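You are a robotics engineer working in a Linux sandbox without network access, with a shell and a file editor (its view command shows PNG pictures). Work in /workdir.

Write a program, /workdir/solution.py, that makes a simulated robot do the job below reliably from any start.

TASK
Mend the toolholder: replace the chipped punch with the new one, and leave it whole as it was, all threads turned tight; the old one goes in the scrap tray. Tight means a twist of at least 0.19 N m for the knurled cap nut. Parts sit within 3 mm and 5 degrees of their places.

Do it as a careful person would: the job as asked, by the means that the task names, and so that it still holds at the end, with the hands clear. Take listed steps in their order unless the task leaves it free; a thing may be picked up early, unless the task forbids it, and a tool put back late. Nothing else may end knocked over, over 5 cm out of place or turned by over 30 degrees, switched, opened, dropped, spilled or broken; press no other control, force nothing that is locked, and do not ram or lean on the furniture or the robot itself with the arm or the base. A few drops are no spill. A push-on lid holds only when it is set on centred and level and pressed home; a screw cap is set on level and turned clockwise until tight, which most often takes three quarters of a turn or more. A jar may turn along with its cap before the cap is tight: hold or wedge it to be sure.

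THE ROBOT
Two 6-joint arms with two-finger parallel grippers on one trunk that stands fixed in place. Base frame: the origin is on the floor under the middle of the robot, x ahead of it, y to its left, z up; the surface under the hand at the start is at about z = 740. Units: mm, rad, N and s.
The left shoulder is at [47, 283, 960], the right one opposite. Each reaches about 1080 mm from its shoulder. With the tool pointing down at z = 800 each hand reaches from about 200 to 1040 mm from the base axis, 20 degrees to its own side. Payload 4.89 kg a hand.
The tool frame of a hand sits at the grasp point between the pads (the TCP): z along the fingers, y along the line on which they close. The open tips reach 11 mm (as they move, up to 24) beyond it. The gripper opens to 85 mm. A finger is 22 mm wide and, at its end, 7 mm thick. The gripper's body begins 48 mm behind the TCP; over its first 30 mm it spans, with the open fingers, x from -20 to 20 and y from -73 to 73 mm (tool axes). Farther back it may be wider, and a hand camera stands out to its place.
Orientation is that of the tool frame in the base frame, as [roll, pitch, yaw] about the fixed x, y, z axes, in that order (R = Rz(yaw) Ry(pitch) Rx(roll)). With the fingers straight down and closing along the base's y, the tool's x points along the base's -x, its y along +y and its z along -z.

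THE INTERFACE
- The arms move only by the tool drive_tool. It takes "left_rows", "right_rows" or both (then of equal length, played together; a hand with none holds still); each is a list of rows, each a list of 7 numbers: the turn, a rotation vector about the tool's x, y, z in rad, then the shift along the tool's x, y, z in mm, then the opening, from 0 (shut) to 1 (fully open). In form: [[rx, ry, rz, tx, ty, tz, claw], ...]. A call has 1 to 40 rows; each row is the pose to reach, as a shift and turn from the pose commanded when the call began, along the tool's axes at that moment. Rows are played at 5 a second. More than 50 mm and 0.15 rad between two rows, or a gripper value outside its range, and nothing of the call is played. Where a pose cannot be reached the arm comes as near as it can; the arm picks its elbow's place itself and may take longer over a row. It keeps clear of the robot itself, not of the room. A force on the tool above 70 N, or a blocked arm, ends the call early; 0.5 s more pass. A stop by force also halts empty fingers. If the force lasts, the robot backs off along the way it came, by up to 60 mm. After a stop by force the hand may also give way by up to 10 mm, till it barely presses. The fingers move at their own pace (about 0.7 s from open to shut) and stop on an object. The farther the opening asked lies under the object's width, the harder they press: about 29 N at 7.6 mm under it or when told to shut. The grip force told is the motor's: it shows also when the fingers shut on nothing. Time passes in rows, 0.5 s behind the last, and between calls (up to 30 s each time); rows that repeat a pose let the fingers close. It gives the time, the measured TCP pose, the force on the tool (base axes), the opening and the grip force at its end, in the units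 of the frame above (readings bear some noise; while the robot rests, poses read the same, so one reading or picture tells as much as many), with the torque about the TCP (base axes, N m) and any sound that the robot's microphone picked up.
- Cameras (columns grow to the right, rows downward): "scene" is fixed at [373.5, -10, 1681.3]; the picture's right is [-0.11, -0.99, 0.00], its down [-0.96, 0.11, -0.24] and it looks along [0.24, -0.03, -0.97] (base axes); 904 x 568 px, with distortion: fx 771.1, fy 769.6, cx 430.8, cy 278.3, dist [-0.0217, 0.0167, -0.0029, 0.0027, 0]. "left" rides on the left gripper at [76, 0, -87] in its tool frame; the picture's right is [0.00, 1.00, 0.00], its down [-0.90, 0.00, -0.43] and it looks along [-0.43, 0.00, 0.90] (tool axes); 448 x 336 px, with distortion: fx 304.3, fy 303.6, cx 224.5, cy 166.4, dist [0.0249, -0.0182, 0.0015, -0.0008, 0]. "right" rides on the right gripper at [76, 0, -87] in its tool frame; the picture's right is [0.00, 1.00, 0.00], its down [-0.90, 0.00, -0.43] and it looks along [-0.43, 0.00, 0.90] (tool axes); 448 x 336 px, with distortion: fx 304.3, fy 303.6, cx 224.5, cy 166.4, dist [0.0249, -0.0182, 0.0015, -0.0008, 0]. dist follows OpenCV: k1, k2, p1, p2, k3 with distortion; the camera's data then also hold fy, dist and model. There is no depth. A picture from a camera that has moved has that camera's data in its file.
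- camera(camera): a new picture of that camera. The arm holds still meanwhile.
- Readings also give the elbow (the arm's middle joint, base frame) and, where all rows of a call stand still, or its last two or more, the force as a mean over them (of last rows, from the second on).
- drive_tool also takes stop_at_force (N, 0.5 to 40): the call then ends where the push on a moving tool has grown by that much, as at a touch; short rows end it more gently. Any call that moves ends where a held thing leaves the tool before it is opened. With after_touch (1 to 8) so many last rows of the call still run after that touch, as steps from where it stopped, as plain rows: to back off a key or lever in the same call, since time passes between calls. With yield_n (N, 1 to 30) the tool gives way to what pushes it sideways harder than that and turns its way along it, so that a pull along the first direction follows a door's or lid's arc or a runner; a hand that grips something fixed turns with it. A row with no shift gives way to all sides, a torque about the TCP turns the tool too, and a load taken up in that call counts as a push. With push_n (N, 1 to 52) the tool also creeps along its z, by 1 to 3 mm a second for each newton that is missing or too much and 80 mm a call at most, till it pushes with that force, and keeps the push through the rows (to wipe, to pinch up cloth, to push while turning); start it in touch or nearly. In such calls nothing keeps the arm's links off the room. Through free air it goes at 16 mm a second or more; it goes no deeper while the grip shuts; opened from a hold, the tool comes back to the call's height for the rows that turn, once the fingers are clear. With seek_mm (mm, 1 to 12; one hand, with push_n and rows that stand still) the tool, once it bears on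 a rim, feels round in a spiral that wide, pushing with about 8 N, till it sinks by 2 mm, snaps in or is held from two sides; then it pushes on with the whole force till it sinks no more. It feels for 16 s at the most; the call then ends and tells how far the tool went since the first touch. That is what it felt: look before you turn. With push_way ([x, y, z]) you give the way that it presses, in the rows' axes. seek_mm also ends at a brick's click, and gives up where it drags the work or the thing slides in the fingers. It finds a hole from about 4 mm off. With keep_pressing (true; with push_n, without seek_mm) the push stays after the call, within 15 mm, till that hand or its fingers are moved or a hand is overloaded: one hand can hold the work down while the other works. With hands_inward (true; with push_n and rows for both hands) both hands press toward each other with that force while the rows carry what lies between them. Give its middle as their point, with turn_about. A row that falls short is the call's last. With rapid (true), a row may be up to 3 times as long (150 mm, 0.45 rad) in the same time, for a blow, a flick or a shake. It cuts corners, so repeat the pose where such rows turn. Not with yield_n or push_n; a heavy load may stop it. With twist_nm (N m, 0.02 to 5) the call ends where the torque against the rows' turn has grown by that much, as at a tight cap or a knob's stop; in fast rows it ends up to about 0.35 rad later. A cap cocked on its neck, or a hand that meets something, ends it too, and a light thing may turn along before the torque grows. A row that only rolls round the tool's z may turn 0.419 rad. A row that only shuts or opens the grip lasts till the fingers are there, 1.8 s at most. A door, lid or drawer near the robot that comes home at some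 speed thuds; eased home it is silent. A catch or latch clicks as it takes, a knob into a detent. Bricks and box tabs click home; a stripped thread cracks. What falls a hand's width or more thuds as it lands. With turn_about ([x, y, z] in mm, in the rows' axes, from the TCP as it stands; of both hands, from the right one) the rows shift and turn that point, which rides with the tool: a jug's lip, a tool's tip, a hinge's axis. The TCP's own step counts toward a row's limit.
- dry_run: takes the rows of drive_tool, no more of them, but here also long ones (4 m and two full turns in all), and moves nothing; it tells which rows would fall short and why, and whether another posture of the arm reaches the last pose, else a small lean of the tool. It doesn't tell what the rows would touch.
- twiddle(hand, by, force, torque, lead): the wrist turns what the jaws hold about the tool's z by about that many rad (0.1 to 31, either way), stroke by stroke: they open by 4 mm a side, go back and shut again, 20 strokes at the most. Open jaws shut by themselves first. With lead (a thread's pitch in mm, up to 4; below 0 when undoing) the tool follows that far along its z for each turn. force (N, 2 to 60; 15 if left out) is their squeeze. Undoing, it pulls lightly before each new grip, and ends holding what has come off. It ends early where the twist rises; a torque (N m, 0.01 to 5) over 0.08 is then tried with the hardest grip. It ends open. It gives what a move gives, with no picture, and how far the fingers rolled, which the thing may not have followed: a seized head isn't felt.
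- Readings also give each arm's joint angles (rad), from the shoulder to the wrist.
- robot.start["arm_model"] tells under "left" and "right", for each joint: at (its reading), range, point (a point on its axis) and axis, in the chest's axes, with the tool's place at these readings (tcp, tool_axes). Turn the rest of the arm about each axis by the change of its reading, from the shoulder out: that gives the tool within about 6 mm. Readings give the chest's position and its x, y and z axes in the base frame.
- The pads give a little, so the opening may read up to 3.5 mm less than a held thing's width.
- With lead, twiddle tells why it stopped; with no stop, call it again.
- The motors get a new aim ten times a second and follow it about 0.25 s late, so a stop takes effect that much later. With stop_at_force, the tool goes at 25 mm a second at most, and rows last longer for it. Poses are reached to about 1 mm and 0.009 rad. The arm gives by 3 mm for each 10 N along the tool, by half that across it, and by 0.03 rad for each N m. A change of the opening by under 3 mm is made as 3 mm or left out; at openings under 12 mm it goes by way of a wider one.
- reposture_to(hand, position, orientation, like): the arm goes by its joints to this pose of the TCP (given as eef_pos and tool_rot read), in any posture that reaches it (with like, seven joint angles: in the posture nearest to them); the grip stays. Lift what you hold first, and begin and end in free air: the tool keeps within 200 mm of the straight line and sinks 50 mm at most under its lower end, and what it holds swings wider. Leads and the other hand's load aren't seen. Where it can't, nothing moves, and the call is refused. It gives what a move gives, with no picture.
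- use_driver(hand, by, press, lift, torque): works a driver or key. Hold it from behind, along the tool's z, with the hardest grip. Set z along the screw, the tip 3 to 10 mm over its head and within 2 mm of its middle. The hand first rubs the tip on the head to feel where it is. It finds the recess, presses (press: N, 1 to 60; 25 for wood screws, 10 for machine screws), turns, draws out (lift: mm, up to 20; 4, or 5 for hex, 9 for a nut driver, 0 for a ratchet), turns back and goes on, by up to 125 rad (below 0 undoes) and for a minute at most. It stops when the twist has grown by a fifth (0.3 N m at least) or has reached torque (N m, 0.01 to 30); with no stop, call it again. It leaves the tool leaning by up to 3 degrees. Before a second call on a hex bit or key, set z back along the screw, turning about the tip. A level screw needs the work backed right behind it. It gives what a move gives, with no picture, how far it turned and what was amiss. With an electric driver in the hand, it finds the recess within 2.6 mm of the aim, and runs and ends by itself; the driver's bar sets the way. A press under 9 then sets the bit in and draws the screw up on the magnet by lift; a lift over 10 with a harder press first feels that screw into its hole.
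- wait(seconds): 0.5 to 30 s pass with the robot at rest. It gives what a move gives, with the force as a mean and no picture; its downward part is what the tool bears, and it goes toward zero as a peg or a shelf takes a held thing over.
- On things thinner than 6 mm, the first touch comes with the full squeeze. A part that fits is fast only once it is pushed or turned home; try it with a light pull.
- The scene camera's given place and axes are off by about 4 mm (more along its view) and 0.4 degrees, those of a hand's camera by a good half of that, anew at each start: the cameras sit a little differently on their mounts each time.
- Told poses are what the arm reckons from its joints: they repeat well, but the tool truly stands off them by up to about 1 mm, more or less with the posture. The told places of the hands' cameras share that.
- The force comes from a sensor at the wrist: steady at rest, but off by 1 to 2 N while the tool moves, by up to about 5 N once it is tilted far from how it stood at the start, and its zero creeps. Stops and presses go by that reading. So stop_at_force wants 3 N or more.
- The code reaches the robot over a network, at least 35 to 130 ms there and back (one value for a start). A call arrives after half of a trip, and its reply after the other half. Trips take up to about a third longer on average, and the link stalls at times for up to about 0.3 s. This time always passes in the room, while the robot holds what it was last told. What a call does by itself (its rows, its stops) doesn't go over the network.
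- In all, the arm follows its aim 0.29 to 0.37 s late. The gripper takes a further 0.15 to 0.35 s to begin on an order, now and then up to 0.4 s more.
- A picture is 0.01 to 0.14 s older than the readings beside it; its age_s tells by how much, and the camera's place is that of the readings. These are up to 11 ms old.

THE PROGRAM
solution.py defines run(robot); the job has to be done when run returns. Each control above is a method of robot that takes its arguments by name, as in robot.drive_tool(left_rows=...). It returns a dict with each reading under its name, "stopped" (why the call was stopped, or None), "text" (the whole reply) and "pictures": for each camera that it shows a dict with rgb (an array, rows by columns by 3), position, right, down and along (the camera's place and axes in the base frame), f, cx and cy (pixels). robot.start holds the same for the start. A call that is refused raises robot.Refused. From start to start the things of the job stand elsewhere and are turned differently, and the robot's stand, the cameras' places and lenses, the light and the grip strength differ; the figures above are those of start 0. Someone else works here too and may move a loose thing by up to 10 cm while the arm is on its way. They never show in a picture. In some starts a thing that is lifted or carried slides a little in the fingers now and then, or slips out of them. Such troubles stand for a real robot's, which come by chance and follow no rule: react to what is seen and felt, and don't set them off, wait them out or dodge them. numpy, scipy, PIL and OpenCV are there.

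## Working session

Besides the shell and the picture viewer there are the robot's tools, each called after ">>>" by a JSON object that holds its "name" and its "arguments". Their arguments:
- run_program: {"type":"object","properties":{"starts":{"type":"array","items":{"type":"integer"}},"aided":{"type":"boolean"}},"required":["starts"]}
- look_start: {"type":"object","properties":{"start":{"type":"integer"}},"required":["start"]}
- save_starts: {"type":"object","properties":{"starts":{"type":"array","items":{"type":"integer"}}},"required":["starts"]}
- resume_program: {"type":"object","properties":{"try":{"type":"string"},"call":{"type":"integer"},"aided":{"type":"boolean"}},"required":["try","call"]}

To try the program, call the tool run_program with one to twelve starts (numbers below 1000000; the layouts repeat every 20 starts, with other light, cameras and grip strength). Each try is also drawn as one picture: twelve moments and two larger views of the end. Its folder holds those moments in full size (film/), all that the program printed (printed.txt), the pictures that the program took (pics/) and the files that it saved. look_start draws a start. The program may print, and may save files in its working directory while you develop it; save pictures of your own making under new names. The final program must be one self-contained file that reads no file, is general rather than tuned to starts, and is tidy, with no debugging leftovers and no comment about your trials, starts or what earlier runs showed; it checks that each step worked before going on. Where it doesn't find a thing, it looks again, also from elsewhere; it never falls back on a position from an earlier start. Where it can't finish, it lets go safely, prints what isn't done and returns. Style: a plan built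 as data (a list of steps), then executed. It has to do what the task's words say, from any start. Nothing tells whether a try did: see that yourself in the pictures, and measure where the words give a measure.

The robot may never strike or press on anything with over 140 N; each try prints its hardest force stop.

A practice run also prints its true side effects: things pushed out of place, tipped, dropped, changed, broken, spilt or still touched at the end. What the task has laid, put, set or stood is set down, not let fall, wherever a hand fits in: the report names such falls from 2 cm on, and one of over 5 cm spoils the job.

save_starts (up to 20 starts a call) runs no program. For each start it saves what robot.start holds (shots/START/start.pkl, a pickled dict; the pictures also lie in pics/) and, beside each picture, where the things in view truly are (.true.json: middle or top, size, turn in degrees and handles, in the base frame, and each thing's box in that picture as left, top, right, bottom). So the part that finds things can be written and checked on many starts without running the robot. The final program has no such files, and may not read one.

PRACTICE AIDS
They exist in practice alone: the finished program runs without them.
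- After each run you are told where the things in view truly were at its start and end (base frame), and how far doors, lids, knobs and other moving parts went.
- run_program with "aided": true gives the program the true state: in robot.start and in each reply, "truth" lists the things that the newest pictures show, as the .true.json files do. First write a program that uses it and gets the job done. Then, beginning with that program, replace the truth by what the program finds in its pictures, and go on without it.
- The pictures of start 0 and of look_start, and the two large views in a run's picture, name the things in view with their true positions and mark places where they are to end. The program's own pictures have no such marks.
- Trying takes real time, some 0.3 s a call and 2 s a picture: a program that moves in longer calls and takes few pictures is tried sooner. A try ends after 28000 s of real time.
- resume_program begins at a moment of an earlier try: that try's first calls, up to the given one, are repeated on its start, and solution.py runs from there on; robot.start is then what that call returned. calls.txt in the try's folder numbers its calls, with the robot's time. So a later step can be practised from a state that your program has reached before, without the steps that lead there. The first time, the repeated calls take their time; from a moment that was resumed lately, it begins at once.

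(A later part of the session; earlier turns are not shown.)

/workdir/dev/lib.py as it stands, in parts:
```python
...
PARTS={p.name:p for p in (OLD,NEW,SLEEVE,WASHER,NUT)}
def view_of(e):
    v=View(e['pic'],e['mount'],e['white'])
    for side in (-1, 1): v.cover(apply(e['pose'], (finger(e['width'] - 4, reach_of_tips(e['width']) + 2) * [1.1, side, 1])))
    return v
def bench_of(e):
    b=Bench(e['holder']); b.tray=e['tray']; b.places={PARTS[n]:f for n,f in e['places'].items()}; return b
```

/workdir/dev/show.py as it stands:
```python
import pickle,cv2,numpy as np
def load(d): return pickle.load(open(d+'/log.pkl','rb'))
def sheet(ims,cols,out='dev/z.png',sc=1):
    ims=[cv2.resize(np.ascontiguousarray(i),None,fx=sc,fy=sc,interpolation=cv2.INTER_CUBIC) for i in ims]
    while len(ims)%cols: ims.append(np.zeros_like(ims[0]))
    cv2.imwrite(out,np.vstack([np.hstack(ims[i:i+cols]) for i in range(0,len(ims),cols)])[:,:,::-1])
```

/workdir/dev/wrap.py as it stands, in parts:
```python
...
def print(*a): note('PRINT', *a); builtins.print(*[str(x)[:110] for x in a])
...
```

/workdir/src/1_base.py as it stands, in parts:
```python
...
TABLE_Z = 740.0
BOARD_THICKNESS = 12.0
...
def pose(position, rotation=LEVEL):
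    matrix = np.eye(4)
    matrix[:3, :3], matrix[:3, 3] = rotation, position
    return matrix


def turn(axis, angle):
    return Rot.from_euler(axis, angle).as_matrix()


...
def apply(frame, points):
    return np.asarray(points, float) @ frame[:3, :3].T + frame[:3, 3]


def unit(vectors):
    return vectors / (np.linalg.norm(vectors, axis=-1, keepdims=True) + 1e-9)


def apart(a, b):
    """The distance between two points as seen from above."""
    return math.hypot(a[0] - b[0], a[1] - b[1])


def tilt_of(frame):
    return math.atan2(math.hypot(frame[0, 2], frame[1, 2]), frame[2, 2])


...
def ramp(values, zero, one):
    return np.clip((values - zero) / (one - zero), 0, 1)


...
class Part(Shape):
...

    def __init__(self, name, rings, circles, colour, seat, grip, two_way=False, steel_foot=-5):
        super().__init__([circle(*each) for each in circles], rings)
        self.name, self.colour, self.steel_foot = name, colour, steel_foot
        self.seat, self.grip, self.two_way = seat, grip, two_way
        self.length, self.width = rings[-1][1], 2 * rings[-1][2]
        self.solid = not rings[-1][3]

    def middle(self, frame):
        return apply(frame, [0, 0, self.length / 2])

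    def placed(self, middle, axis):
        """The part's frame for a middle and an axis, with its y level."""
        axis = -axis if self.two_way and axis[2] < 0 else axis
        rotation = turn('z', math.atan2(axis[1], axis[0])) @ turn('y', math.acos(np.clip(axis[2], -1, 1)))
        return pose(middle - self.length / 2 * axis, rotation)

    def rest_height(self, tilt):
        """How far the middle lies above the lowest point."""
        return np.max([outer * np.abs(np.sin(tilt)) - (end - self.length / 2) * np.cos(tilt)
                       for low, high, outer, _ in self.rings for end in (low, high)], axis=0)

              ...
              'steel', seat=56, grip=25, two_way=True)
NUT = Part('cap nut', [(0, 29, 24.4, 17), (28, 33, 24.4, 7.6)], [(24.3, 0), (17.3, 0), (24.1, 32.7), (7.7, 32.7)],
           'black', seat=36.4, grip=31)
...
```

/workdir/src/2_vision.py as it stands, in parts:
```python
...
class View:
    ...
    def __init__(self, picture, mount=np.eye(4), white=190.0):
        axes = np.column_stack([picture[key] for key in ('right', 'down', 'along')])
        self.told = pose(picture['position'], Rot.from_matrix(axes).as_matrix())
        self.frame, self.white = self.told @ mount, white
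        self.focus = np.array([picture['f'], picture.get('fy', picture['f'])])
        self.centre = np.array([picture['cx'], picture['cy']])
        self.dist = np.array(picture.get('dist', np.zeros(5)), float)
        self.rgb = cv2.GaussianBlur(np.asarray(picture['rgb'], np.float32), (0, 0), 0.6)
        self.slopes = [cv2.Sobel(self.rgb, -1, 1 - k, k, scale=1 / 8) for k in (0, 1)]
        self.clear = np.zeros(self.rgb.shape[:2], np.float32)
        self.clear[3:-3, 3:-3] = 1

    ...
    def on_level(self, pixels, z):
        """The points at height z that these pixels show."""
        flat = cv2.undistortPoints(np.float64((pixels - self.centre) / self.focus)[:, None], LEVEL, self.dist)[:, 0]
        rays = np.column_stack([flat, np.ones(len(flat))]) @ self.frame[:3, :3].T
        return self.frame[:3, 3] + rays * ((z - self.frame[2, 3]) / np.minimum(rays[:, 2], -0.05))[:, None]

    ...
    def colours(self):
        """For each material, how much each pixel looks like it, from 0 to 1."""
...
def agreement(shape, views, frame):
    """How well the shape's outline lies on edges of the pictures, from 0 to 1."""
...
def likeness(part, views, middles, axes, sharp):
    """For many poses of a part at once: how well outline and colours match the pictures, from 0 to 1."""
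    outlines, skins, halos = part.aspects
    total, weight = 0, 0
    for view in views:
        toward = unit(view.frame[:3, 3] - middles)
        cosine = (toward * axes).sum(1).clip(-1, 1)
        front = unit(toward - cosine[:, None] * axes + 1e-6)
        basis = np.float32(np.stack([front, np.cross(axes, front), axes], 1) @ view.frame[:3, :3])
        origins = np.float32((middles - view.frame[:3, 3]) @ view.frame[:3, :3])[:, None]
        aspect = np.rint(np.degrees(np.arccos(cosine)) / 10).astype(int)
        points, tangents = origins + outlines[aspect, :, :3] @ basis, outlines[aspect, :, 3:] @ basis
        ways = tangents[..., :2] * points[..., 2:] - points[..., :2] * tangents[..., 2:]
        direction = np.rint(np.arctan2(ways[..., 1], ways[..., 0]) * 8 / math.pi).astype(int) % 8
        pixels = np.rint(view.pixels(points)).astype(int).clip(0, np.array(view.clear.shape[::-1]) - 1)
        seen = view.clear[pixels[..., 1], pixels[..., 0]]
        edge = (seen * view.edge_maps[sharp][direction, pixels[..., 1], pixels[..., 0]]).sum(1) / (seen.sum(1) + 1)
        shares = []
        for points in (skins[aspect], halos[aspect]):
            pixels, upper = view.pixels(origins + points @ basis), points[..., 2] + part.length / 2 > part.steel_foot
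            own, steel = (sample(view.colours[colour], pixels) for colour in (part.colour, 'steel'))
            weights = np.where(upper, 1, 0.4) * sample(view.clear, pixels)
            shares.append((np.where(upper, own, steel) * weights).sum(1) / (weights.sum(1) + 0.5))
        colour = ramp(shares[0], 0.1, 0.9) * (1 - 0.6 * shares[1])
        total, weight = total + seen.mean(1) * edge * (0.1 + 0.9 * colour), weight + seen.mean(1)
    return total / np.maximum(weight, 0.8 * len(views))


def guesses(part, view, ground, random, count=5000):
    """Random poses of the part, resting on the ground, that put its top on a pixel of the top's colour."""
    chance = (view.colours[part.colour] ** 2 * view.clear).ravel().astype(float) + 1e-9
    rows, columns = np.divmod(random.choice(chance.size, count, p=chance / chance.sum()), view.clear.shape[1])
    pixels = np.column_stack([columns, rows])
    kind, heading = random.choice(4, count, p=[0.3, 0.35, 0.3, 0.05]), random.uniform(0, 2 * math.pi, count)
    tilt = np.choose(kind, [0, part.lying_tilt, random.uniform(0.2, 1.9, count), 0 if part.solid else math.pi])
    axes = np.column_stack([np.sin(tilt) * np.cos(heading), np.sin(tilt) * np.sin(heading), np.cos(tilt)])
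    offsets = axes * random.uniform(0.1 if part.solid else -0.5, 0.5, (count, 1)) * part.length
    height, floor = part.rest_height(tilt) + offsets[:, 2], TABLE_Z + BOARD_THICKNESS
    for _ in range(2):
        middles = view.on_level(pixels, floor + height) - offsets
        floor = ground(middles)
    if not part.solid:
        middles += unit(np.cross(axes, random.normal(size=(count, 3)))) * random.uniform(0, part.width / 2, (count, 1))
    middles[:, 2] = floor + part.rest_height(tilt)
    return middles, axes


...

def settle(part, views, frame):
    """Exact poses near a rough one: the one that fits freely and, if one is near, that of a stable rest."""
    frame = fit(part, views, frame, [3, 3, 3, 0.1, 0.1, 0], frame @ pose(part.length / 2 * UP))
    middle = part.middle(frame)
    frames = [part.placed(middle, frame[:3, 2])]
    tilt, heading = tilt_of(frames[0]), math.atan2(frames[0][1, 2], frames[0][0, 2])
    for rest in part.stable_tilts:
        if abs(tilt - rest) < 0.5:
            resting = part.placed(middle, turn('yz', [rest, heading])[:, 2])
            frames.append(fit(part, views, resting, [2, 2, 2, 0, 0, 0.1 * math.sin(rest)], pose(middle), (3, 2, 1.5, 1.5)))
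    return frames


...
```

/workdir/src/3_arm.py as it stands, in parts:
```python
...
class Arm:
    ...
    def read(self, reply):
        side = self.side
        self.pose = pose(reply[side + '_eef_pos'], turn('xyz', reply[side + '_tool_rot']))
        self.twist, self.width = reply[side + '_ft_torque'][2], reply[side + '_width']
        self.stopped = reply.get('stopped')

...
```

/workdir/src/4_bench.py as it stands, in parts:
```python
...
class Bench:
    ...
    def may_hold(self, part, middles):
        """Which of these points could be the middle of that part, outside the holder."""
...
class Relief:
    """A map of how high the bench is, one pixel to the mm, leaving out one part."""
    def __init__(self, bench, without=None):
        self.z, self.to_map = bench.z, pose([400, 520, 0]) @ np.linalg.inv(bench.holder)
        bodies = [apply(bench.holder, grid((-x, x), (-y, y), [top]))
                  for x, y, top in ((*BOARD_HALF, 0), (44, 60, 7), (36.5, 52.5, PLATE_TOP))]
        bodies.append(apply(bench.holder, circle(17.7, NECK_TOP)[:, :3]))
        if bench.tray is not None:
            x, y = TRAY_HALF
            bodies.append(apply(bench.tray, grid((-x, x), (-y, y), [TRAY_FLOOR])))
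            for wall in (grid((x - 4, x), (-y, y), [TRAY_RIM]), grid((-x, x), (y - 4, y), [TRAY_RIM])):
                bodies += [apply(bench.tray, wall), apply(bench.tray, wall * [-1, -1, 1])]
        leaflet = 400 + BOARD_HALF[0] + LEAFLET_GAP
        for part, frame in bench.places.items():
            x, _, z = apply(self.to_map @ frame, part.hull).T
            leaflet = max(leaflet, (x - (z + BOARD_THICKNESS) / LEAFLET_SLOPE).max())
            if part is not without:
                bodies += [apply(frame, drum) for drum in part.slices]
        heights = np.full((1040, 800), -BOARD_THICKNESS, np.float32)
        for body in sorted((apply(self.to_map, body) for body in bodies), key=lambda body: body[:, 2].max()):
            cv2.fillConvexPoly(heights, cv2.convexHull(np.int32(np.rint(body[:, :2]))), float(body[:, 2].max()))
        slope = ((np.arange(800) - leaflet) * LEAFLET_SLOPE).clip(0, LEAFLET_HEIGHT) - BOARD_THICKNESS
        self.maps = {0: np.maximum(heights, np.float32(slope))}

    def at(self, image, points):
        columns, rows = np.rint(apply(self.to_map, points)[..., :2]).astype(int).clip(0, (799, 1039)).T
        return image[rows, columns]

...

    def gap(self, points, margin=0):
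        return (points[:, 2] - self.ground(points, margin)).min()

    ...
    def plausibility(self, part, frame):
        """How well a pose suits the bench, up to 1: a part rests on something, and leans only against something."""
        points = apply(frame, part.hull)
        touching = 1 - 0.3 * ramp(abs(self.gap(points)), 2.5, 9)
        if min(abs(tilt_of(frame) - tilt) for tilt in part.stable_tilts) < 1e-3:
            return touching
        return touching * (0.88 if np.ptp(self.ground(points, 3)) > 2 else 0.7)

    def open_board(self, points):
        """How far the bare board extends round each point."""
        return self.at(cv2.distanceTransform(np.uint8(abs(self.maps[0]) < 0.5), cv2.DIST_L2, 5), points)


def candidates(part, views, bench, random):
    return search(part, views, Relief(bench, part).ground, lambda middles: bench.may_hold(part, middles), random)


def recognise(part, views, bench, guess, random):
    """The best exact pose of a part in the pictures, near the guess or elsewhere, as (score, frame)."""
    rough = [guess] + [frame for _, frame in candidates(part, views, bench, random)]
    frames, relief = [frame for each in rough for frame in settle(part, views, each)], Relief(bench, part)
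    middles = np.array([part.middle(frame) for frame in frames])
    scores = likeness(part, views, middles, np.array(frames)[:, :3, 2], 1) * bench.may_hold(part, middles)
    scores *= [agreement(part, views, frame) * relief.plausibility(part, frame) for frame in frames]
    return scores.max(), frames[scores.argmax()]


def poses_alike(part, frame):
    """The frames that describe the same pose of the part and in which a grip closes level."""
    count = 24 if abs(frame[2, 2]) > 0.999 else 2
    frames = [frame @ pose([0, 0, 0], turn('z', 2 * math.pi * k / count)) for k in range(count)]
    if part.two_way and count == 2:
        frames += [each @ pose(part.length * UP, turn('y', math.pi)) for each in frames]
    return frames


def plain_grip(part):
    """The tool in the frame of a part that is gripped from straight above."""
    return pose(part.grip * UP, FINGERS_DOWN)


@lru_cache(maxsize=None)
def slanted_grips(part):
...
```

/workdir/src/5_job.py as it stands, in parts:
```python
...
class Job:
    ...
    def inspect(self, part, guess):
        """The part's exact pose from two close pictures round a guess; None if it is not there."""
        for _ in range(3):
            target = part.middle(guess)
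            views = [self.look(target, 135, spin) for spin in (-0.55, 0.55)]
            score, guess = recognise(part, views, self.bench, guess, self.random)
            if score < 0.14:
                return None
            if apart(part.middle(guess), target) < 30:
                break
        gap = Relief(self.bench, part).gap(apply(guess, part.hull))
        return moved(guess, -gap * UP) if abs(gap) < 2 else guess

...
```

View /workdir/dev/z.png

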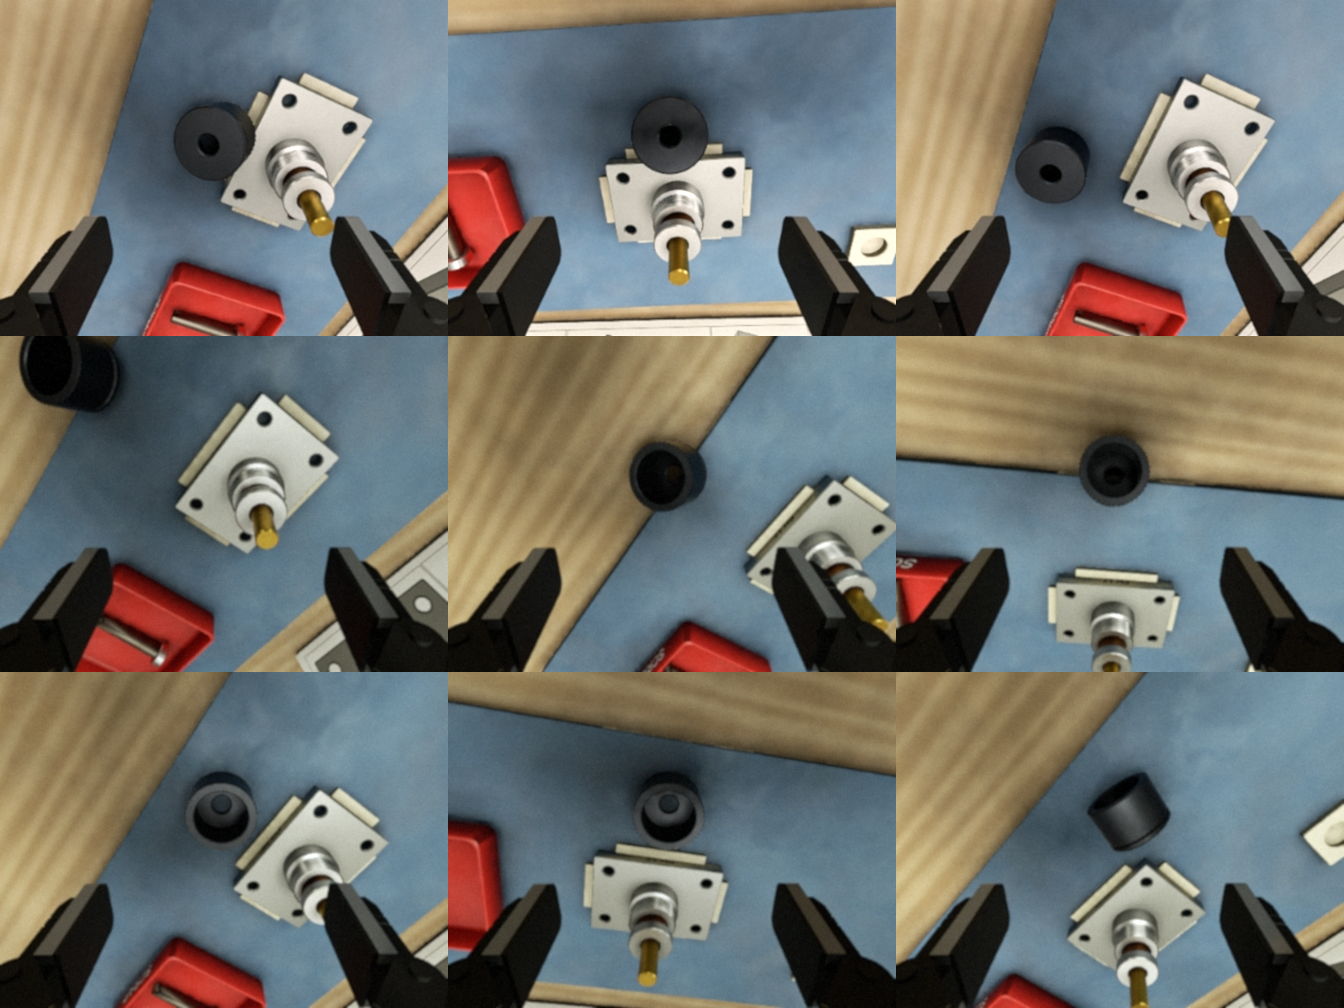

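```bash
cd /workdir && cat > dev/ev2.py <<'E'
"""Offline scoring: every pair of close views x every loose part seen in both."""
from lib import *
import os
from multiprocessing import Pool
def cases():
    out=[]
    for d in sorted(glob.glob('runs/01[1-9]_*')+glob.glob('runs/0[2-9][0-9]_*')):
        if not os.path.exists(d+'/log.pkl'): continue
        L=load(d); done=set()
        for i in range(1,len(L)):
            a,b=L[i-1],L[i]
            if b['call']-a['call']>3 or abs(a['pose'][2,3]-b['pose'][2,3])>6 or apart(a['pose'][:3,3],b['pose'][:3,3])>25 or b['pose'][2,3]>915 or 'holder' in b['step']: continue
            for n in PARTS:
                T=b['truth'].get(n)
                if not T or n not in a['seen'] or n not in b['seen']: continue
                if apart(T['centre'],b['holder'][:3,3])<15 or apart(T['centre'],b['pose'][:3,3])>45: continue
                key=(n,tuple(np.rint(np.array(T['centre'])/5)),T['tilt']//8)
                if key in done: continue
                done.add(key); out.append((d,i,n))
    return out
_c={}
def get(c):
    d,i,n=c
    if d not in _c: _c.clear(); _c[d]=load(d)
    L=_c[d]; return [view_of(L[i-1]),view_of(L[i])],bench_of(L[i]),PARTS[n],L[i]['truth'][n],L[i]
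def one(c):
    views,bench,part,T,e=get(c); C=np.array(T['centre'],float)
    far=pose(bench.centre+[300,300,0])
    t0=time.process_time()
    s,f=recognise(part,views,bench,far,np.random.default_rng(0)); t0=time.process_time()-t0
    tt=T['tilt']; tf=math.degrees(tilt_of(f))
    if part.two_way: tt=min(tt,180-tt)
    err=part.middle(f)-C
    hold=bench.may_hold; bench.may_hold=lambda p,m: hold(p,m)&(np.hypot(*(m-C)[:,:2].T)>35)
    s2,f2=recognise(part,views,bench,far,np.random.default_rng(0))
    ok=np.hypot(*err[:2])<2.6 and abs(err[2])<4 and abs(tt-tf)<9
    return c,e['call'],ok,s,s2,tt,tf,err,t0,part.middle(f2)-bench.centre
if __name__=='__main__':
    cs=[c for c in cases() if len(sys.argv)<2 or sys.argv[1] in c[2] or sys.argv[1]=='all']
    R=Pool(2).map(one,cs,chunksize=4)
    for n in PARTS:
        r=[x for x in R if x[0][2]==n]
        if not r: continue
        good=[x for x in r if x[2]]
        print(n,'%d/%d'%(len(good),len(r)),'true',np.round(sorted(x[3] for x in good)[:5],2),'med %.2f'%np.median([x[3] for x in good]),'false',np.round(sorted(x[4] for x in r)[::-1][:5],2),'err',np.abs([x[7] for x in good]).mean(0),'cpu %.1f'%np.mean([x[8] for x in r]))
        for x in r:
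            if not x[2] or x[3]<x[4]*1.3: print('   ',x[0][0][5:],x[0][1],'call',x[1],'ok' if x[2] else 'BAD','s %.2f false %.2f tilt %d est %.0f'%x[3:7],x[7],x[9].round())
E
python3 dev/ev2.py
```

```text
chipped punch 3/3 true [0.28 0.29 0.34] med 0.29 false [0.11 0.1  0.03] err [1.18 0.59 0.72] cpu 0.9
new punch 8/11 true [0.46 0.47 0.48 0.48 0.5 ] med 0.49 false [0.05 0.04 0.04 0.03 0.02] err [0.45 0.37 0.58] cpu 0.7
    011_start18 8 call 24 BAD s 0.13 false 0.00 tilt 49 est 81 [-1.27 -0.65  1.25] [302. 299.  38.]
    011_start18 23 call 133 BAD s 0.11 false 0.01 tilt 56 est 84 [-5.6  -1.04  8.56] [166. 143.  44.]
    011_start18 26 call 143 BAD s 0.10 false 0.02 tilt 59 est 94 [-5.41 -1.11  7.19] [170. 159.  47.]
sleeve 11/11 true [0.36 0.44 0.53 0.53 0.54] med 0.56 false [0.06 0.05 0.05 0.04 0.03] err [0.52 0.32 0.43] cpu 0.6
washer 9/10 true [0.57 0.64 0.64 0.65 0.65] med 0.65 false [0.24 0.22 0.21 0.2  0.2 ] err [0.49 0.43 0.41] cpu 0.7
    012_start4 32 call 200 BAD s 0.33 false 0.20 tilt 38 est 13 [0.57 0.03 0.94] [150. 104.  -3.]
cap nut 9/11 true [0.34 0.37 0.4  0.42 0.44] med 0.44 false [0.06 0.04 0.03 0.03 0.03] err [0.46 0.58 2.33] cpu 0.7
    012_start5 44 call 254 BAD s 0.29 false 0.03 tilt 153 est 26 [-0.08  0.08  0.38] [-43.  -1.  35.]
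    012_start5 47 call 269 BAD s 0.25 false 0.04 tilt 180 est 180 [-0.74  0.61  4.34] [-31.  -8.  38.]
```

```bash
cd /workdir && python3 - <<'E'
p='src/2_vision.py'; s=open(p).read()
s=s.replace('''        self.slopes = [cv2.Sobel(self.rgb, -1, 1 - k, k, scale=1 / 8) for k in (0, 1)]
''','''        hues = cv2.GaussianBlur(self.rgb - self.rgb.mean(-1, keepdims=True), (0, 0), 0.6)
        self.slopes = [cv2.Sobel(self.rgb + P['vivid'] * hues, -1, 1 - k, k, scale=1 / 8) for k in (0, 1)]
''')
s=s.replace("colour = ramp(shares[0], 0.1, 0.9) * (1 - 0.6 * shares[1])","colour = ramp(shares[0], P['lo'], P['hi']) * (1 - P['halo'] * shares[1])")
s="import os,json\nP=dict(vivid=2,lo=0.1,hi=0.9,halo=0.6); P.update(json.loads(os.environ.get('PP','{}')))\n"+s
open(p,'w').write(s)
p='src/1_base.py'; s=open(p).read()
s=s.replace("[(24.3, 0), (17.3, 0), (24.1, 32.7), (7.7, 32.7)]","[(24.3, 0), (17.3, 0), (7.7, 28), (24.1, 32.7), (7.7, 32.7)]")
open(p,'w').write(s)
E
for v in '{"vivid":2}' '{"vivid":3.5}' '{"vivid":2,"lo":0.2,"hi":1.0,"halo":0.75}'; do echo $v; PP=$v python3 dev/ev2.py; done
```

```text
{"vivid":2}
chipped punch 3/3 true [0.31 0.36 0.42] med 0.36 false [0.13 0.13 0.05] err [1.14 0.59 0.69] cpu 0.9
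new punch 8/11 true [0.5  0.52 0.53 0.54 0.54] med 0.54 false [0.05 0.03 0.03 0.03 0.03] err [0.44 0.38 0.57] cpu 0.7
    011_start18 8 call 24 BAD s 0.15 false 0.00 tilt 49 est 82 [-1.51 -0.22  2.73] [302. 299.  38.]
    011_start18 23 call 133 BAD s 0.15 false 0.03 tilt 56 est 85 [-5.76 -0.17 10.22] [177. 160.  19.]
    011_start18 26 call 143 BAD s 0.11 false 0.01 tilt 59 est 88 [-6.72 -2.51 15.15] [ 68. 169.  39.]
sleeve 11/11 true [0.46 0.5  0.58 0.59 0.59] med 0.61 false [0.08 0.08 0.07 0.07 0.04] err [0.52 0.32 0.48] cpu 0.7
washer 9/10 true [0.57 0.65 0.66 0.67 0.67] med 0.67 false [0.23 0.21 0.2  0.2  0.2 ] err [0.49 0.43 0.41] cpu 0.7
    012_start4 32 call 200 BAD s 0.32 false 0.20 tilt 38 est 12 [0.83 0.13 0.14] [154. 102.  -5.]
cap nut 10/11 true [0.3  0.37 0.4  0.42 0.44] med 0.44 false [0.05 0.04 0.04 0.04 0.03] err [0.44 0.59 2.48] cpu 0.7
    012_start5 44 call 254 BAD s 0.27 false 0.04 tilt 153 est 26 [-0.08  0.08  0.37] [-35.  -3.  38.]
{"vivid":3.5}
chipped punch 1/3 true [0.31] med 0.31 false [0.14 0.11 0.05] err [0.62 0.38 0.32] cpu 0.9
    012_start4 20 call 136 BAD s 0.18 false 0.11 tilt 106 est 105 [109.36 -45.78 -14.8 ] [ 141. -135.   -6.]
    012_start4 23 call 152 BAD s 0.21 false 0.14 tilt 94 est 94 [ 8.47 -1.52  0.67] [ 160. -166.   22.]
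new punch 8/11 true [0.51 0.54 0.55 0.55 0.56] med 0.55 false [0.06 0.03 0.03 0.03 0.03] err [0.45 0.37 0.58] cpu 0.7
    011_start18 8 call 24 BAD s 0.16 false 0.03 tilt 49 est 82 [-1.5  -0.23  3.2 ] [165. 159.  45.]
    011_start18 23 call 133 BAD s 0.14 false 0.02 tilt 56 est 82 [-5.9  -0.61  9.34] [167. 159.  48.]
    011_start18 26 call 143 BAD s 0.12 false 0.02 tilt 59 est 94 [-5.28 -1.15  7.98] [ 67. 169.  38.]
sleeve 11/11 true [0.47 0.52 0.6  0.6  0.61] med 0.63 false [0.09 0.08 0.08 0.08 0.05] err [0.51 0.32 0.5 ] cpu 0.7
washer 9/10 true [0.58 0.66 0.67 0.67 0.68] med 0.68 false [0.25 0.21 0.21 0.21 0.2 ] err [0.49 0.44 0.42] cpu 0.7
    012_start4 32 call 200 BAD s 0.32 false 0.20 tilt 38 est 12 [ 0.86  0.18 -0.01] [152. 102.  -4.]
cap nut 9/11 true [0.33 0.41 0.42 0.45 0.45] med 0.45 false [0.05 0.05 0.04 0.04 0.04] err [0.44 0.52 2.16] cpu 0.7
    012_start2 26 call 192 BAD s 0.31 false 0.01 tilt 19 est 12 [-2.15 -1.56  2.59] [-25. -13.  35.]
    012_start5 44 call 254 BAD s 0.28 false 0.04 tilt 153 est 26 [-0.03  0.08  0.3 ] [-41.  23.  36.]
{"vivid":2,"lo":0.2,"hi":1.0,"halo":0.75}
chipped punch 2/3 true [0.26 0.33] med 0.30 false [0.1  0.09 0.04] err [1.15 0.62 0.63] cpu 0.9
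    012_start4 23 call 152 BAD s 0.17 false 0.10 tilt 94 est 94 [ 8.48 -1.54  0.59] [ 169. -165.   27.]
new punch 8/11 true [0.44 0.46 0.47 0.47 0.48] med 0.48 false [0.04 0.03 0.03 0.02 0.02] err [0.44 0.38 0.57] cpu 0.7
    011_start18 8 call 24 BAD s 0.13 false 0.00 tilt 49 est 82 [-1.51 -0.22  2.73] [302. 299.  38.]
    011_start18 23 call 133 BAD s 0.13 false 0.01 tilt 56 est 83 [-5.64 -0.71  9.03] [134. 189.  38.]
    011_start18 26 call 143 BAD s 0.10 false 0.01 tilt 59 est 94 [-5.31 -1.23  7.36] [ 69. 170.  40.]
sleeve 11/11 true [0.43 0.44 0.51 0.51 0.52] med 0.54 false [0.07 0.06 0.05 0.04 0.04] err [0.52 0.32 0.49] cpu 0.6
washer 9/10 true [0.55 0.62 0.63 0.63 0.63] med 0.63 false [0.2  0.18 0.18 0.17 0.17] err [0.49 0.43 0.41] cpu 0.7
    012_start4 32 call 200 BAD s 0.30 false 0.18 tilt 38 est 13 [0.63 0.16 0.67] [154. 102.  -6.]
cap nut 10/11 true [0.27 0.35 0.36 0.38 0.4 ] med 0.40 false [0.03 0.03 0.03 0.02 0.02] err [0.45 0.58 2.49] cpu 0.6
    012_start5 44 call 254 BAD s 0.24 false 0.03 tilt 153 est 26 [-0.08  0.08  0.37] [-20.  35.  35.]
```

```bash
cd /workdir && cat > dev/t8.py <<'E'
from ev2 import *
import lib
for c,head in ((('runs/011_start18',8,'new punch'),0),(('runs/011_start18',26,'new punch'),0),(('runs/012_start4',23,'chipped punch'),None),(('runs/012_start4',32,'washer'),None),(('runs/012_start5',44,'cap nut'),None)):
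    views,bench,part,T,e=get(c); C=np.array(T['centre'],float); t=math.radians(T['tilt'])
    ax=np.array([turn('yz',[t,h])[:,2] for h in np.radians(np.arange(0,360,3))])
    sc=likeness(part,views,np.tile(C,(len(ax),1)),ax,0); A=ax[sc.argmax()]
    fr=settle(part,views,part.placed(C,A))
    print(c,'true coarse %.2f'%sc.max(),[('%.0f'%math.degrees(tilt_of(f)),'%.2f %.2f %.2f'%(likeness(part,views,part.middle(f)[None],f[None,:3,2],1)[0],agreement(part,views,f),Relief(bench,part).plausibility(part,f))) for f in fr])
    orig=lib.likeness
    def spy(p,v,m,a,sh):
        s=orig(p,v,m,a,sh); near=(np.linalg.norm(m-C,axis=1)<8)&((np.abs(a@A) if p.two_way else a@A)>0.96)
        print('   n %d near %d best near %.2f rank %d best %.2f'%(len(m),near.sum(),s[near].max() if near.any() else 0,(s>s[near].max()).sum() if near.any() else -1,s.max())); return s
    lib.likeness=spy
    candidates(part,views,bench,np.random.default_rng(0)); lib.likeness=orig
E
python3 dev/t8.py
```

```text
('runs/011_start18', 8, 'new punch') true coarse 0.33 [('49', '0.40 0.68 0.62')]
   n 10000 near 0 best near 0.00 rank -1 best 0.26
   n 2560 near 0 best near 0.00 rank -1 best 0.29
   n 1600 near 0 best near 0.00 rank -1 best 0.34
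   n 960 near 0 best near 0.00 rank -1 best 0.36
   n 640 near 0 best near 0.00 rank -1 best 0.37
   n 480 near 0 best near 0.00 rank -1 best 0.37
   n 480 near 0 best near 0.00 rank -1 best 0.38
('runs/011_start18', 26, 'new punch') true coarse 0.31 [('60', '0.41 0.67 0.62')]
   n 10000 near 0 best near 0.00 rank -1 best 0.25
   n 2560 near 0 best near 0.00 rank -1 best 0.26
   n 1600 near 0 best near 0.00 rank -1 best 0.30
   n 960 near 0 best near 0.00 rank -1 best 0.30
   n 640 near 0 best near 0.00 rank -1 best 0.31
   n 480 near 0 best near 0.00 rank -1 best 0.31
   n 480 near 0 best near 0.00 rank -1 best 0.31
('runs/012_start4', 23, 'chipped punch') true coarse 0.36 [('94', '0.53 0.79 0.70'), ('94', '0.53 0.79 1.00')]
   n 10000 near 8 best near 0.31 rank 0 best 0.31
   n 2560 near 35 best near 0.37 rank 0 best 0.37
   n 1600 near 48 best near 0.40 rank 0 best 0.40
   n 960 near 45 best near 0.44 rank 0 best 0.44
   n 640 near 51 best near 0.46 rank 0 best 0.46
   n 480 near 49 best near 0.47 rank 0 best 0.47
   n 480 near 48 best near 0.48 rank 0 best 0.48
('runs/012_start4', 32, 'washer') true coarse 0.34 [('39', '0.50 0.82 0.88')]
   n 9654 near 1 best near 0.08 rank 305 best 0.34
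   n 2560 near 8 best near 0.22 rank 24 best 0.34
   n 1600 near 17 best near 0.38 rank 5 best 0.45
   n 960 near 24 best near 0.42 rank 4 best 0.45
   n 640 near 32 best near 0.45 rank 2 best 0.49
   n 480 near 34 best near 0.47 rank 4 best 0.49
   n 480 near 35 best near 0.48 rank 9 best 0.50
('runs/012_start5', 44, 'cap nut') true coarse 0.40 [('153', '0.49 0.80 0.88'), ('180', '0.22 0.50 0.98')]
   n 9710 near 0 best near 0.00 rank -1 best 0.28
   n 2560 near 0 best near 0.00 rank -1 best 0.28
   n 1600 near 1 best near 0.14 rank 656 best 0.38
   n 960 near 0 best near 0.00 rank -1 best 0.38
   n 640 near 0 best near 0.00 rank -1 best 0.38
   n 480 near 0 best near 0.00 rank -1 best 0.39
   n 480 near 2 best near 0.36 rank 22 best 0.40
```

```bash
cd /workdir && python3 - <<'E'
p='src/2_vision.py'; s=open(p).read()
old=s[s.index("def guesses("):s.index("def settle(")]
new='''def guesses(part, view, ground, random, count=6000):
    """Random poses of the part, resting on the ground, that cover a pixel of the part's colour."""
    chance = (view.colours[part.colour] ** 2 * view.clear).ravel().astype(float) + 1e-9
    rows, columns = np.divmod(random.choice(chance.size, count, p=chance / chance.sum()), view.clear.shape[1])
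    heading, leaning = random.uniform(0, 2 * math.pi, count), random.random(count) < 0.35
    tilt = np.where(leaning, random.uniform(0.2, max(part.stable_tilts) + 0.3, count), random.choice(part.stable_tilts, count))
    axes = np.column_stack([np.sin(tilt) * np.cos(heading), np.sin(tilt) * np.sin(heading), np.cos(tilt)])
    offsets = axes * (random.uniform(part.steel_foot, part.length, (count, 1)) - part.length / 2)
    footing = leaning[:, None] * random.normal(size=(count, 3)) * part.length / 2
    floor = TABLE_Z + BOARD_THICKNESS
    for _ in range(2):
        middles = view.on_level(np.column_stack([columns, rows]), floor + part.rest_height(tilt) + offsets[:, 2]) - offsets
        floor = ground(middles + footing)
    if not part.solid:
        middles += unit(np.cross(axes, random.normal(size=(count, 3)))) * random.uniform(0, part.width / 2, (count, 1))
    middles[:, 2] = floor + part.rest_height(tilt)
    return middles, axes


def climb(part, views, middles, axes, random):
    """Improve the likeliest of many poses by random steps. Gives unlike ones as (likeness, frame), the best first."""
    rise = 0.7 if len(views) > 1 else 0.1
    for count, spread, sharp in ((160, 3.0, 0), (100, 2.0, 0), (60, 1.5, 1), (40, 1.0, 1), (30, 0.6, 1), (30, 0.4, 1)):
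        order = np.argsort(-likeness(part, views, middles, axes, sharp))
        kinds = np.rint(np.column_stack([middles[:, :2] / 12, 2.5 * axes])[order])
        order = order[np.sort(np.unique(kinds, axis=0, return_index=True)[1])][:count]
        noise = random.normal(size=(2, 16, len(order), 3)) * spread
        noise[:, 0], noise[1, :6] = 0, 0
        middles = (middles[order] + noise[0] * [1, 1, rise]).reshape(-1, 3)
        axes = unit(axes[order] + noise[1] * 1.5 / max(part.length, part.width)).reshape(-1, 3)
    scores, found = likeness(part, views, middles, axes, 1), []
    for k in np.argsort(-scores):
        frame = part.placed(middles[k], axes[k])
        if all(np.linalg.norm(middles[k] - part.middle(other)) > 6 or frame[:3, 2] @ other[:3, 2] < 0.97
               for _, other in found):
            found.append((scores[k], frame))
    return found


'''
s=s.replace(old,new)
open(p,'w').write(s)
p='src/1_base.py'; s=open(p).read()
s=s.replace("steel_foot=-5","steel_foot=0")
open(p,'w').write(s)
p='src/2_vision.py'; s=open(p).read()
s=s.replace("points[..., 2] + part.length / 2 > part.steel_foot","points[..., 2] + part.length / 2 > (part.steel_foot or -math.inf)")
open(p,'w').write(s)
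p='src/4_bench.py'; s=open(p).read()
old=s[s.index("def candidates("):s.index("def poses_alike(")]
new='''def candidates(part, views, bench, random):
    """Rough poses of a part at up to three places in the pictures, as (likeness, frame), the best first."""
    ground = Relief(bench, part).firm_ground
    middles, axes = (np.vstack(each) for each in zip(*(guesses(part, view, ground, random) for view in views)))
    keep, found = bench.may_hold(part, middles), []
    for score, frame in climb(part, views, middles[keep], axes[keep], random) if keep.any() else ():
        if all(apart(part.middle(frame), part.middle(other)) > 25 for _, other in found):
            found.append((score, frame))
    return found[:3]


def best_of(part, views, bench, rough):
    """The best exact pose that the rough ones lead to, as (score, frame)."""
    frames, relief = [frame for each in rough for frame in settle(part, views, each)], Relief(bench, part)
    middles = np.array([part.middle(frame) for frame in frames])
    scores = likeness(part, views, middles, np.array(frames)[:, :3, 2], 1) * bench.may_hold(part, middles)
    scores *= [agreement(part, views, frame) * relief.plausibility(part, frame) for frame in frames]
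    return scores.max(), frames[scores.argmax()]


def recognise(part, views, bench, guess, random):
    """The part's exact pose in close pictures, as (score, frame): first its place, then how it lies there."""
    _, frame = best_of(part, views, bench, [guess] + [each for _, each in candidates(part, views, bench, random)])
    middles = part.middle(frame) + random.normal(size=(5000, 3)) * part.length / 14
    axes = unit(random.normal(size=(5000, 3)))
    return best_of(part, views, bench, [frame] + [each for _, each in climb(part, views, middles, axes, random)[:5]])


'''
s=s.replace(old,new)
s=s.replace("        self.maps = {0: np.maximum(heights, np.float32(slope))}","        self.firm, self.maps = heights, {0: np.maximum(heights, np.float32(slope))}")
s=s.replace('''    def gap(self, points, margin=0):
''','''    def firm_ground(self, points):
        """The z of the bench under points, without the leaflet, whose place is known only roughly."""
        return self.z + self.at(self.firm, points)

    def clearance(self, part, frame):
        points = apply(frame, part.hull)
        return (points[:, 2] - self.firm_ground(points)).min()

    def gap(self, points, margin=0):
''')
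old=s[s.index("        points = apply(frame, part.hull)\n        touching"):s.index("    def open_board(")]
new='''        touching = 1 - 0.3 * ramp(abs(self.clearance(part, frame)), 2.5, 9)
        if min(abs(tilt_of(frame) - tilt) for tilt in part.stable_tilts) < 1e-3:
            return touching
        return touching * (0.88 if np.ptp(self.ground(apply(frame, part.hull), 3)) > 2 else 0.7)

'''
s=s.replace(old,new)
s=s.replace("(44, 60, 7), (36.5","(44, 37, 7), (23, 60, 7), (36.5")
open(p,'w').write(s)
p='src/5_job.py'; s=open(p).read()
s=s.replace("gap = Relief(self.bench, part).gap(apply(guess, part.hull))","gap = Relief(self.bench, part).clearance(part, guess)")
open(p,'w').write(s)
E
for v in '{"vivid":2}' '{"vivid":1}' ; do echo $v; PP=$v python3 dev/ev2.py; done
```

```text
{"vivid":2}
chipped punch 2/3 true [0.31 0.42] med 0.36 false [0.19 0.16 0.1 ] err [0.9  0.47 0.66] cpu 1.3
    012_start4 20 call 136 BAD s 0.16 false 0.16 tilt 106 est 94 [146.71 108.23 -16.14] [172.  44.   3.]
new punch 11/11 true [0.25 0.25 0.26 0.5  0.52] med 0.53 false [0.07 0.05 0.03 0.03 0.03] err [0.46 0.45 0.55] cpu 1.1
sleeve 11/11 true [0.46 0.5  0.58 0.58 0.59] med 0.61 false [0.09 0.08 0.08 0.07 0.06] err [0.52 0.31 0.48] cpu 1.0
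washer 10/10 true [0.37 0.65 0.67 0.67 0.67] med 0.67 false [0.31 0.25 0.25 0.25 0.23] err [0.54 0.4  0.47] cpu 1.1
cap nut 11/11 true [0.3  0.35 0.37 0.4  0.42] med 0.44 false [0.08 0.07 0.05 0.05 0.05] err [0.43 0.53 2.2 ] cpu 1.1
{"vivid":1}
chipped punch 3/3 true [0.3  0.34 0.38] med 0.34 false [0.15 0.13 0.07] err [1.17 0.6  0.75] cpu 1.3
new punch 11/11 true [0.22 0.23 0.24 0.48 0.5 ] med 0.51 false [0.05 0.04 0.03 0.03 0.03] err [0.46 0.45 0.54] cpu 1.1
sleeve 11/11 true [0.43 0.48 0.56 0.56 0.57] med 0.60 false [0.07 0.07 0.07 0.07 0.05] err [0.51 0.32 0.45] cpu 1.0
washer 10/10 true [0.36 0.64 0.66 0.66 0.66] med 0.66 false [0.32 0.24 0.23 0.22 0.22] err [0.51 0.41 0.55] cpu 1.1
cap nut 11/11 true [0.27 0.34 0.37 0.39 0.42] med 0.43 false [0.07 0.07 0.06 0.05 0.05] err [0.43 0.54 2.3 ] cpu 1.1
```

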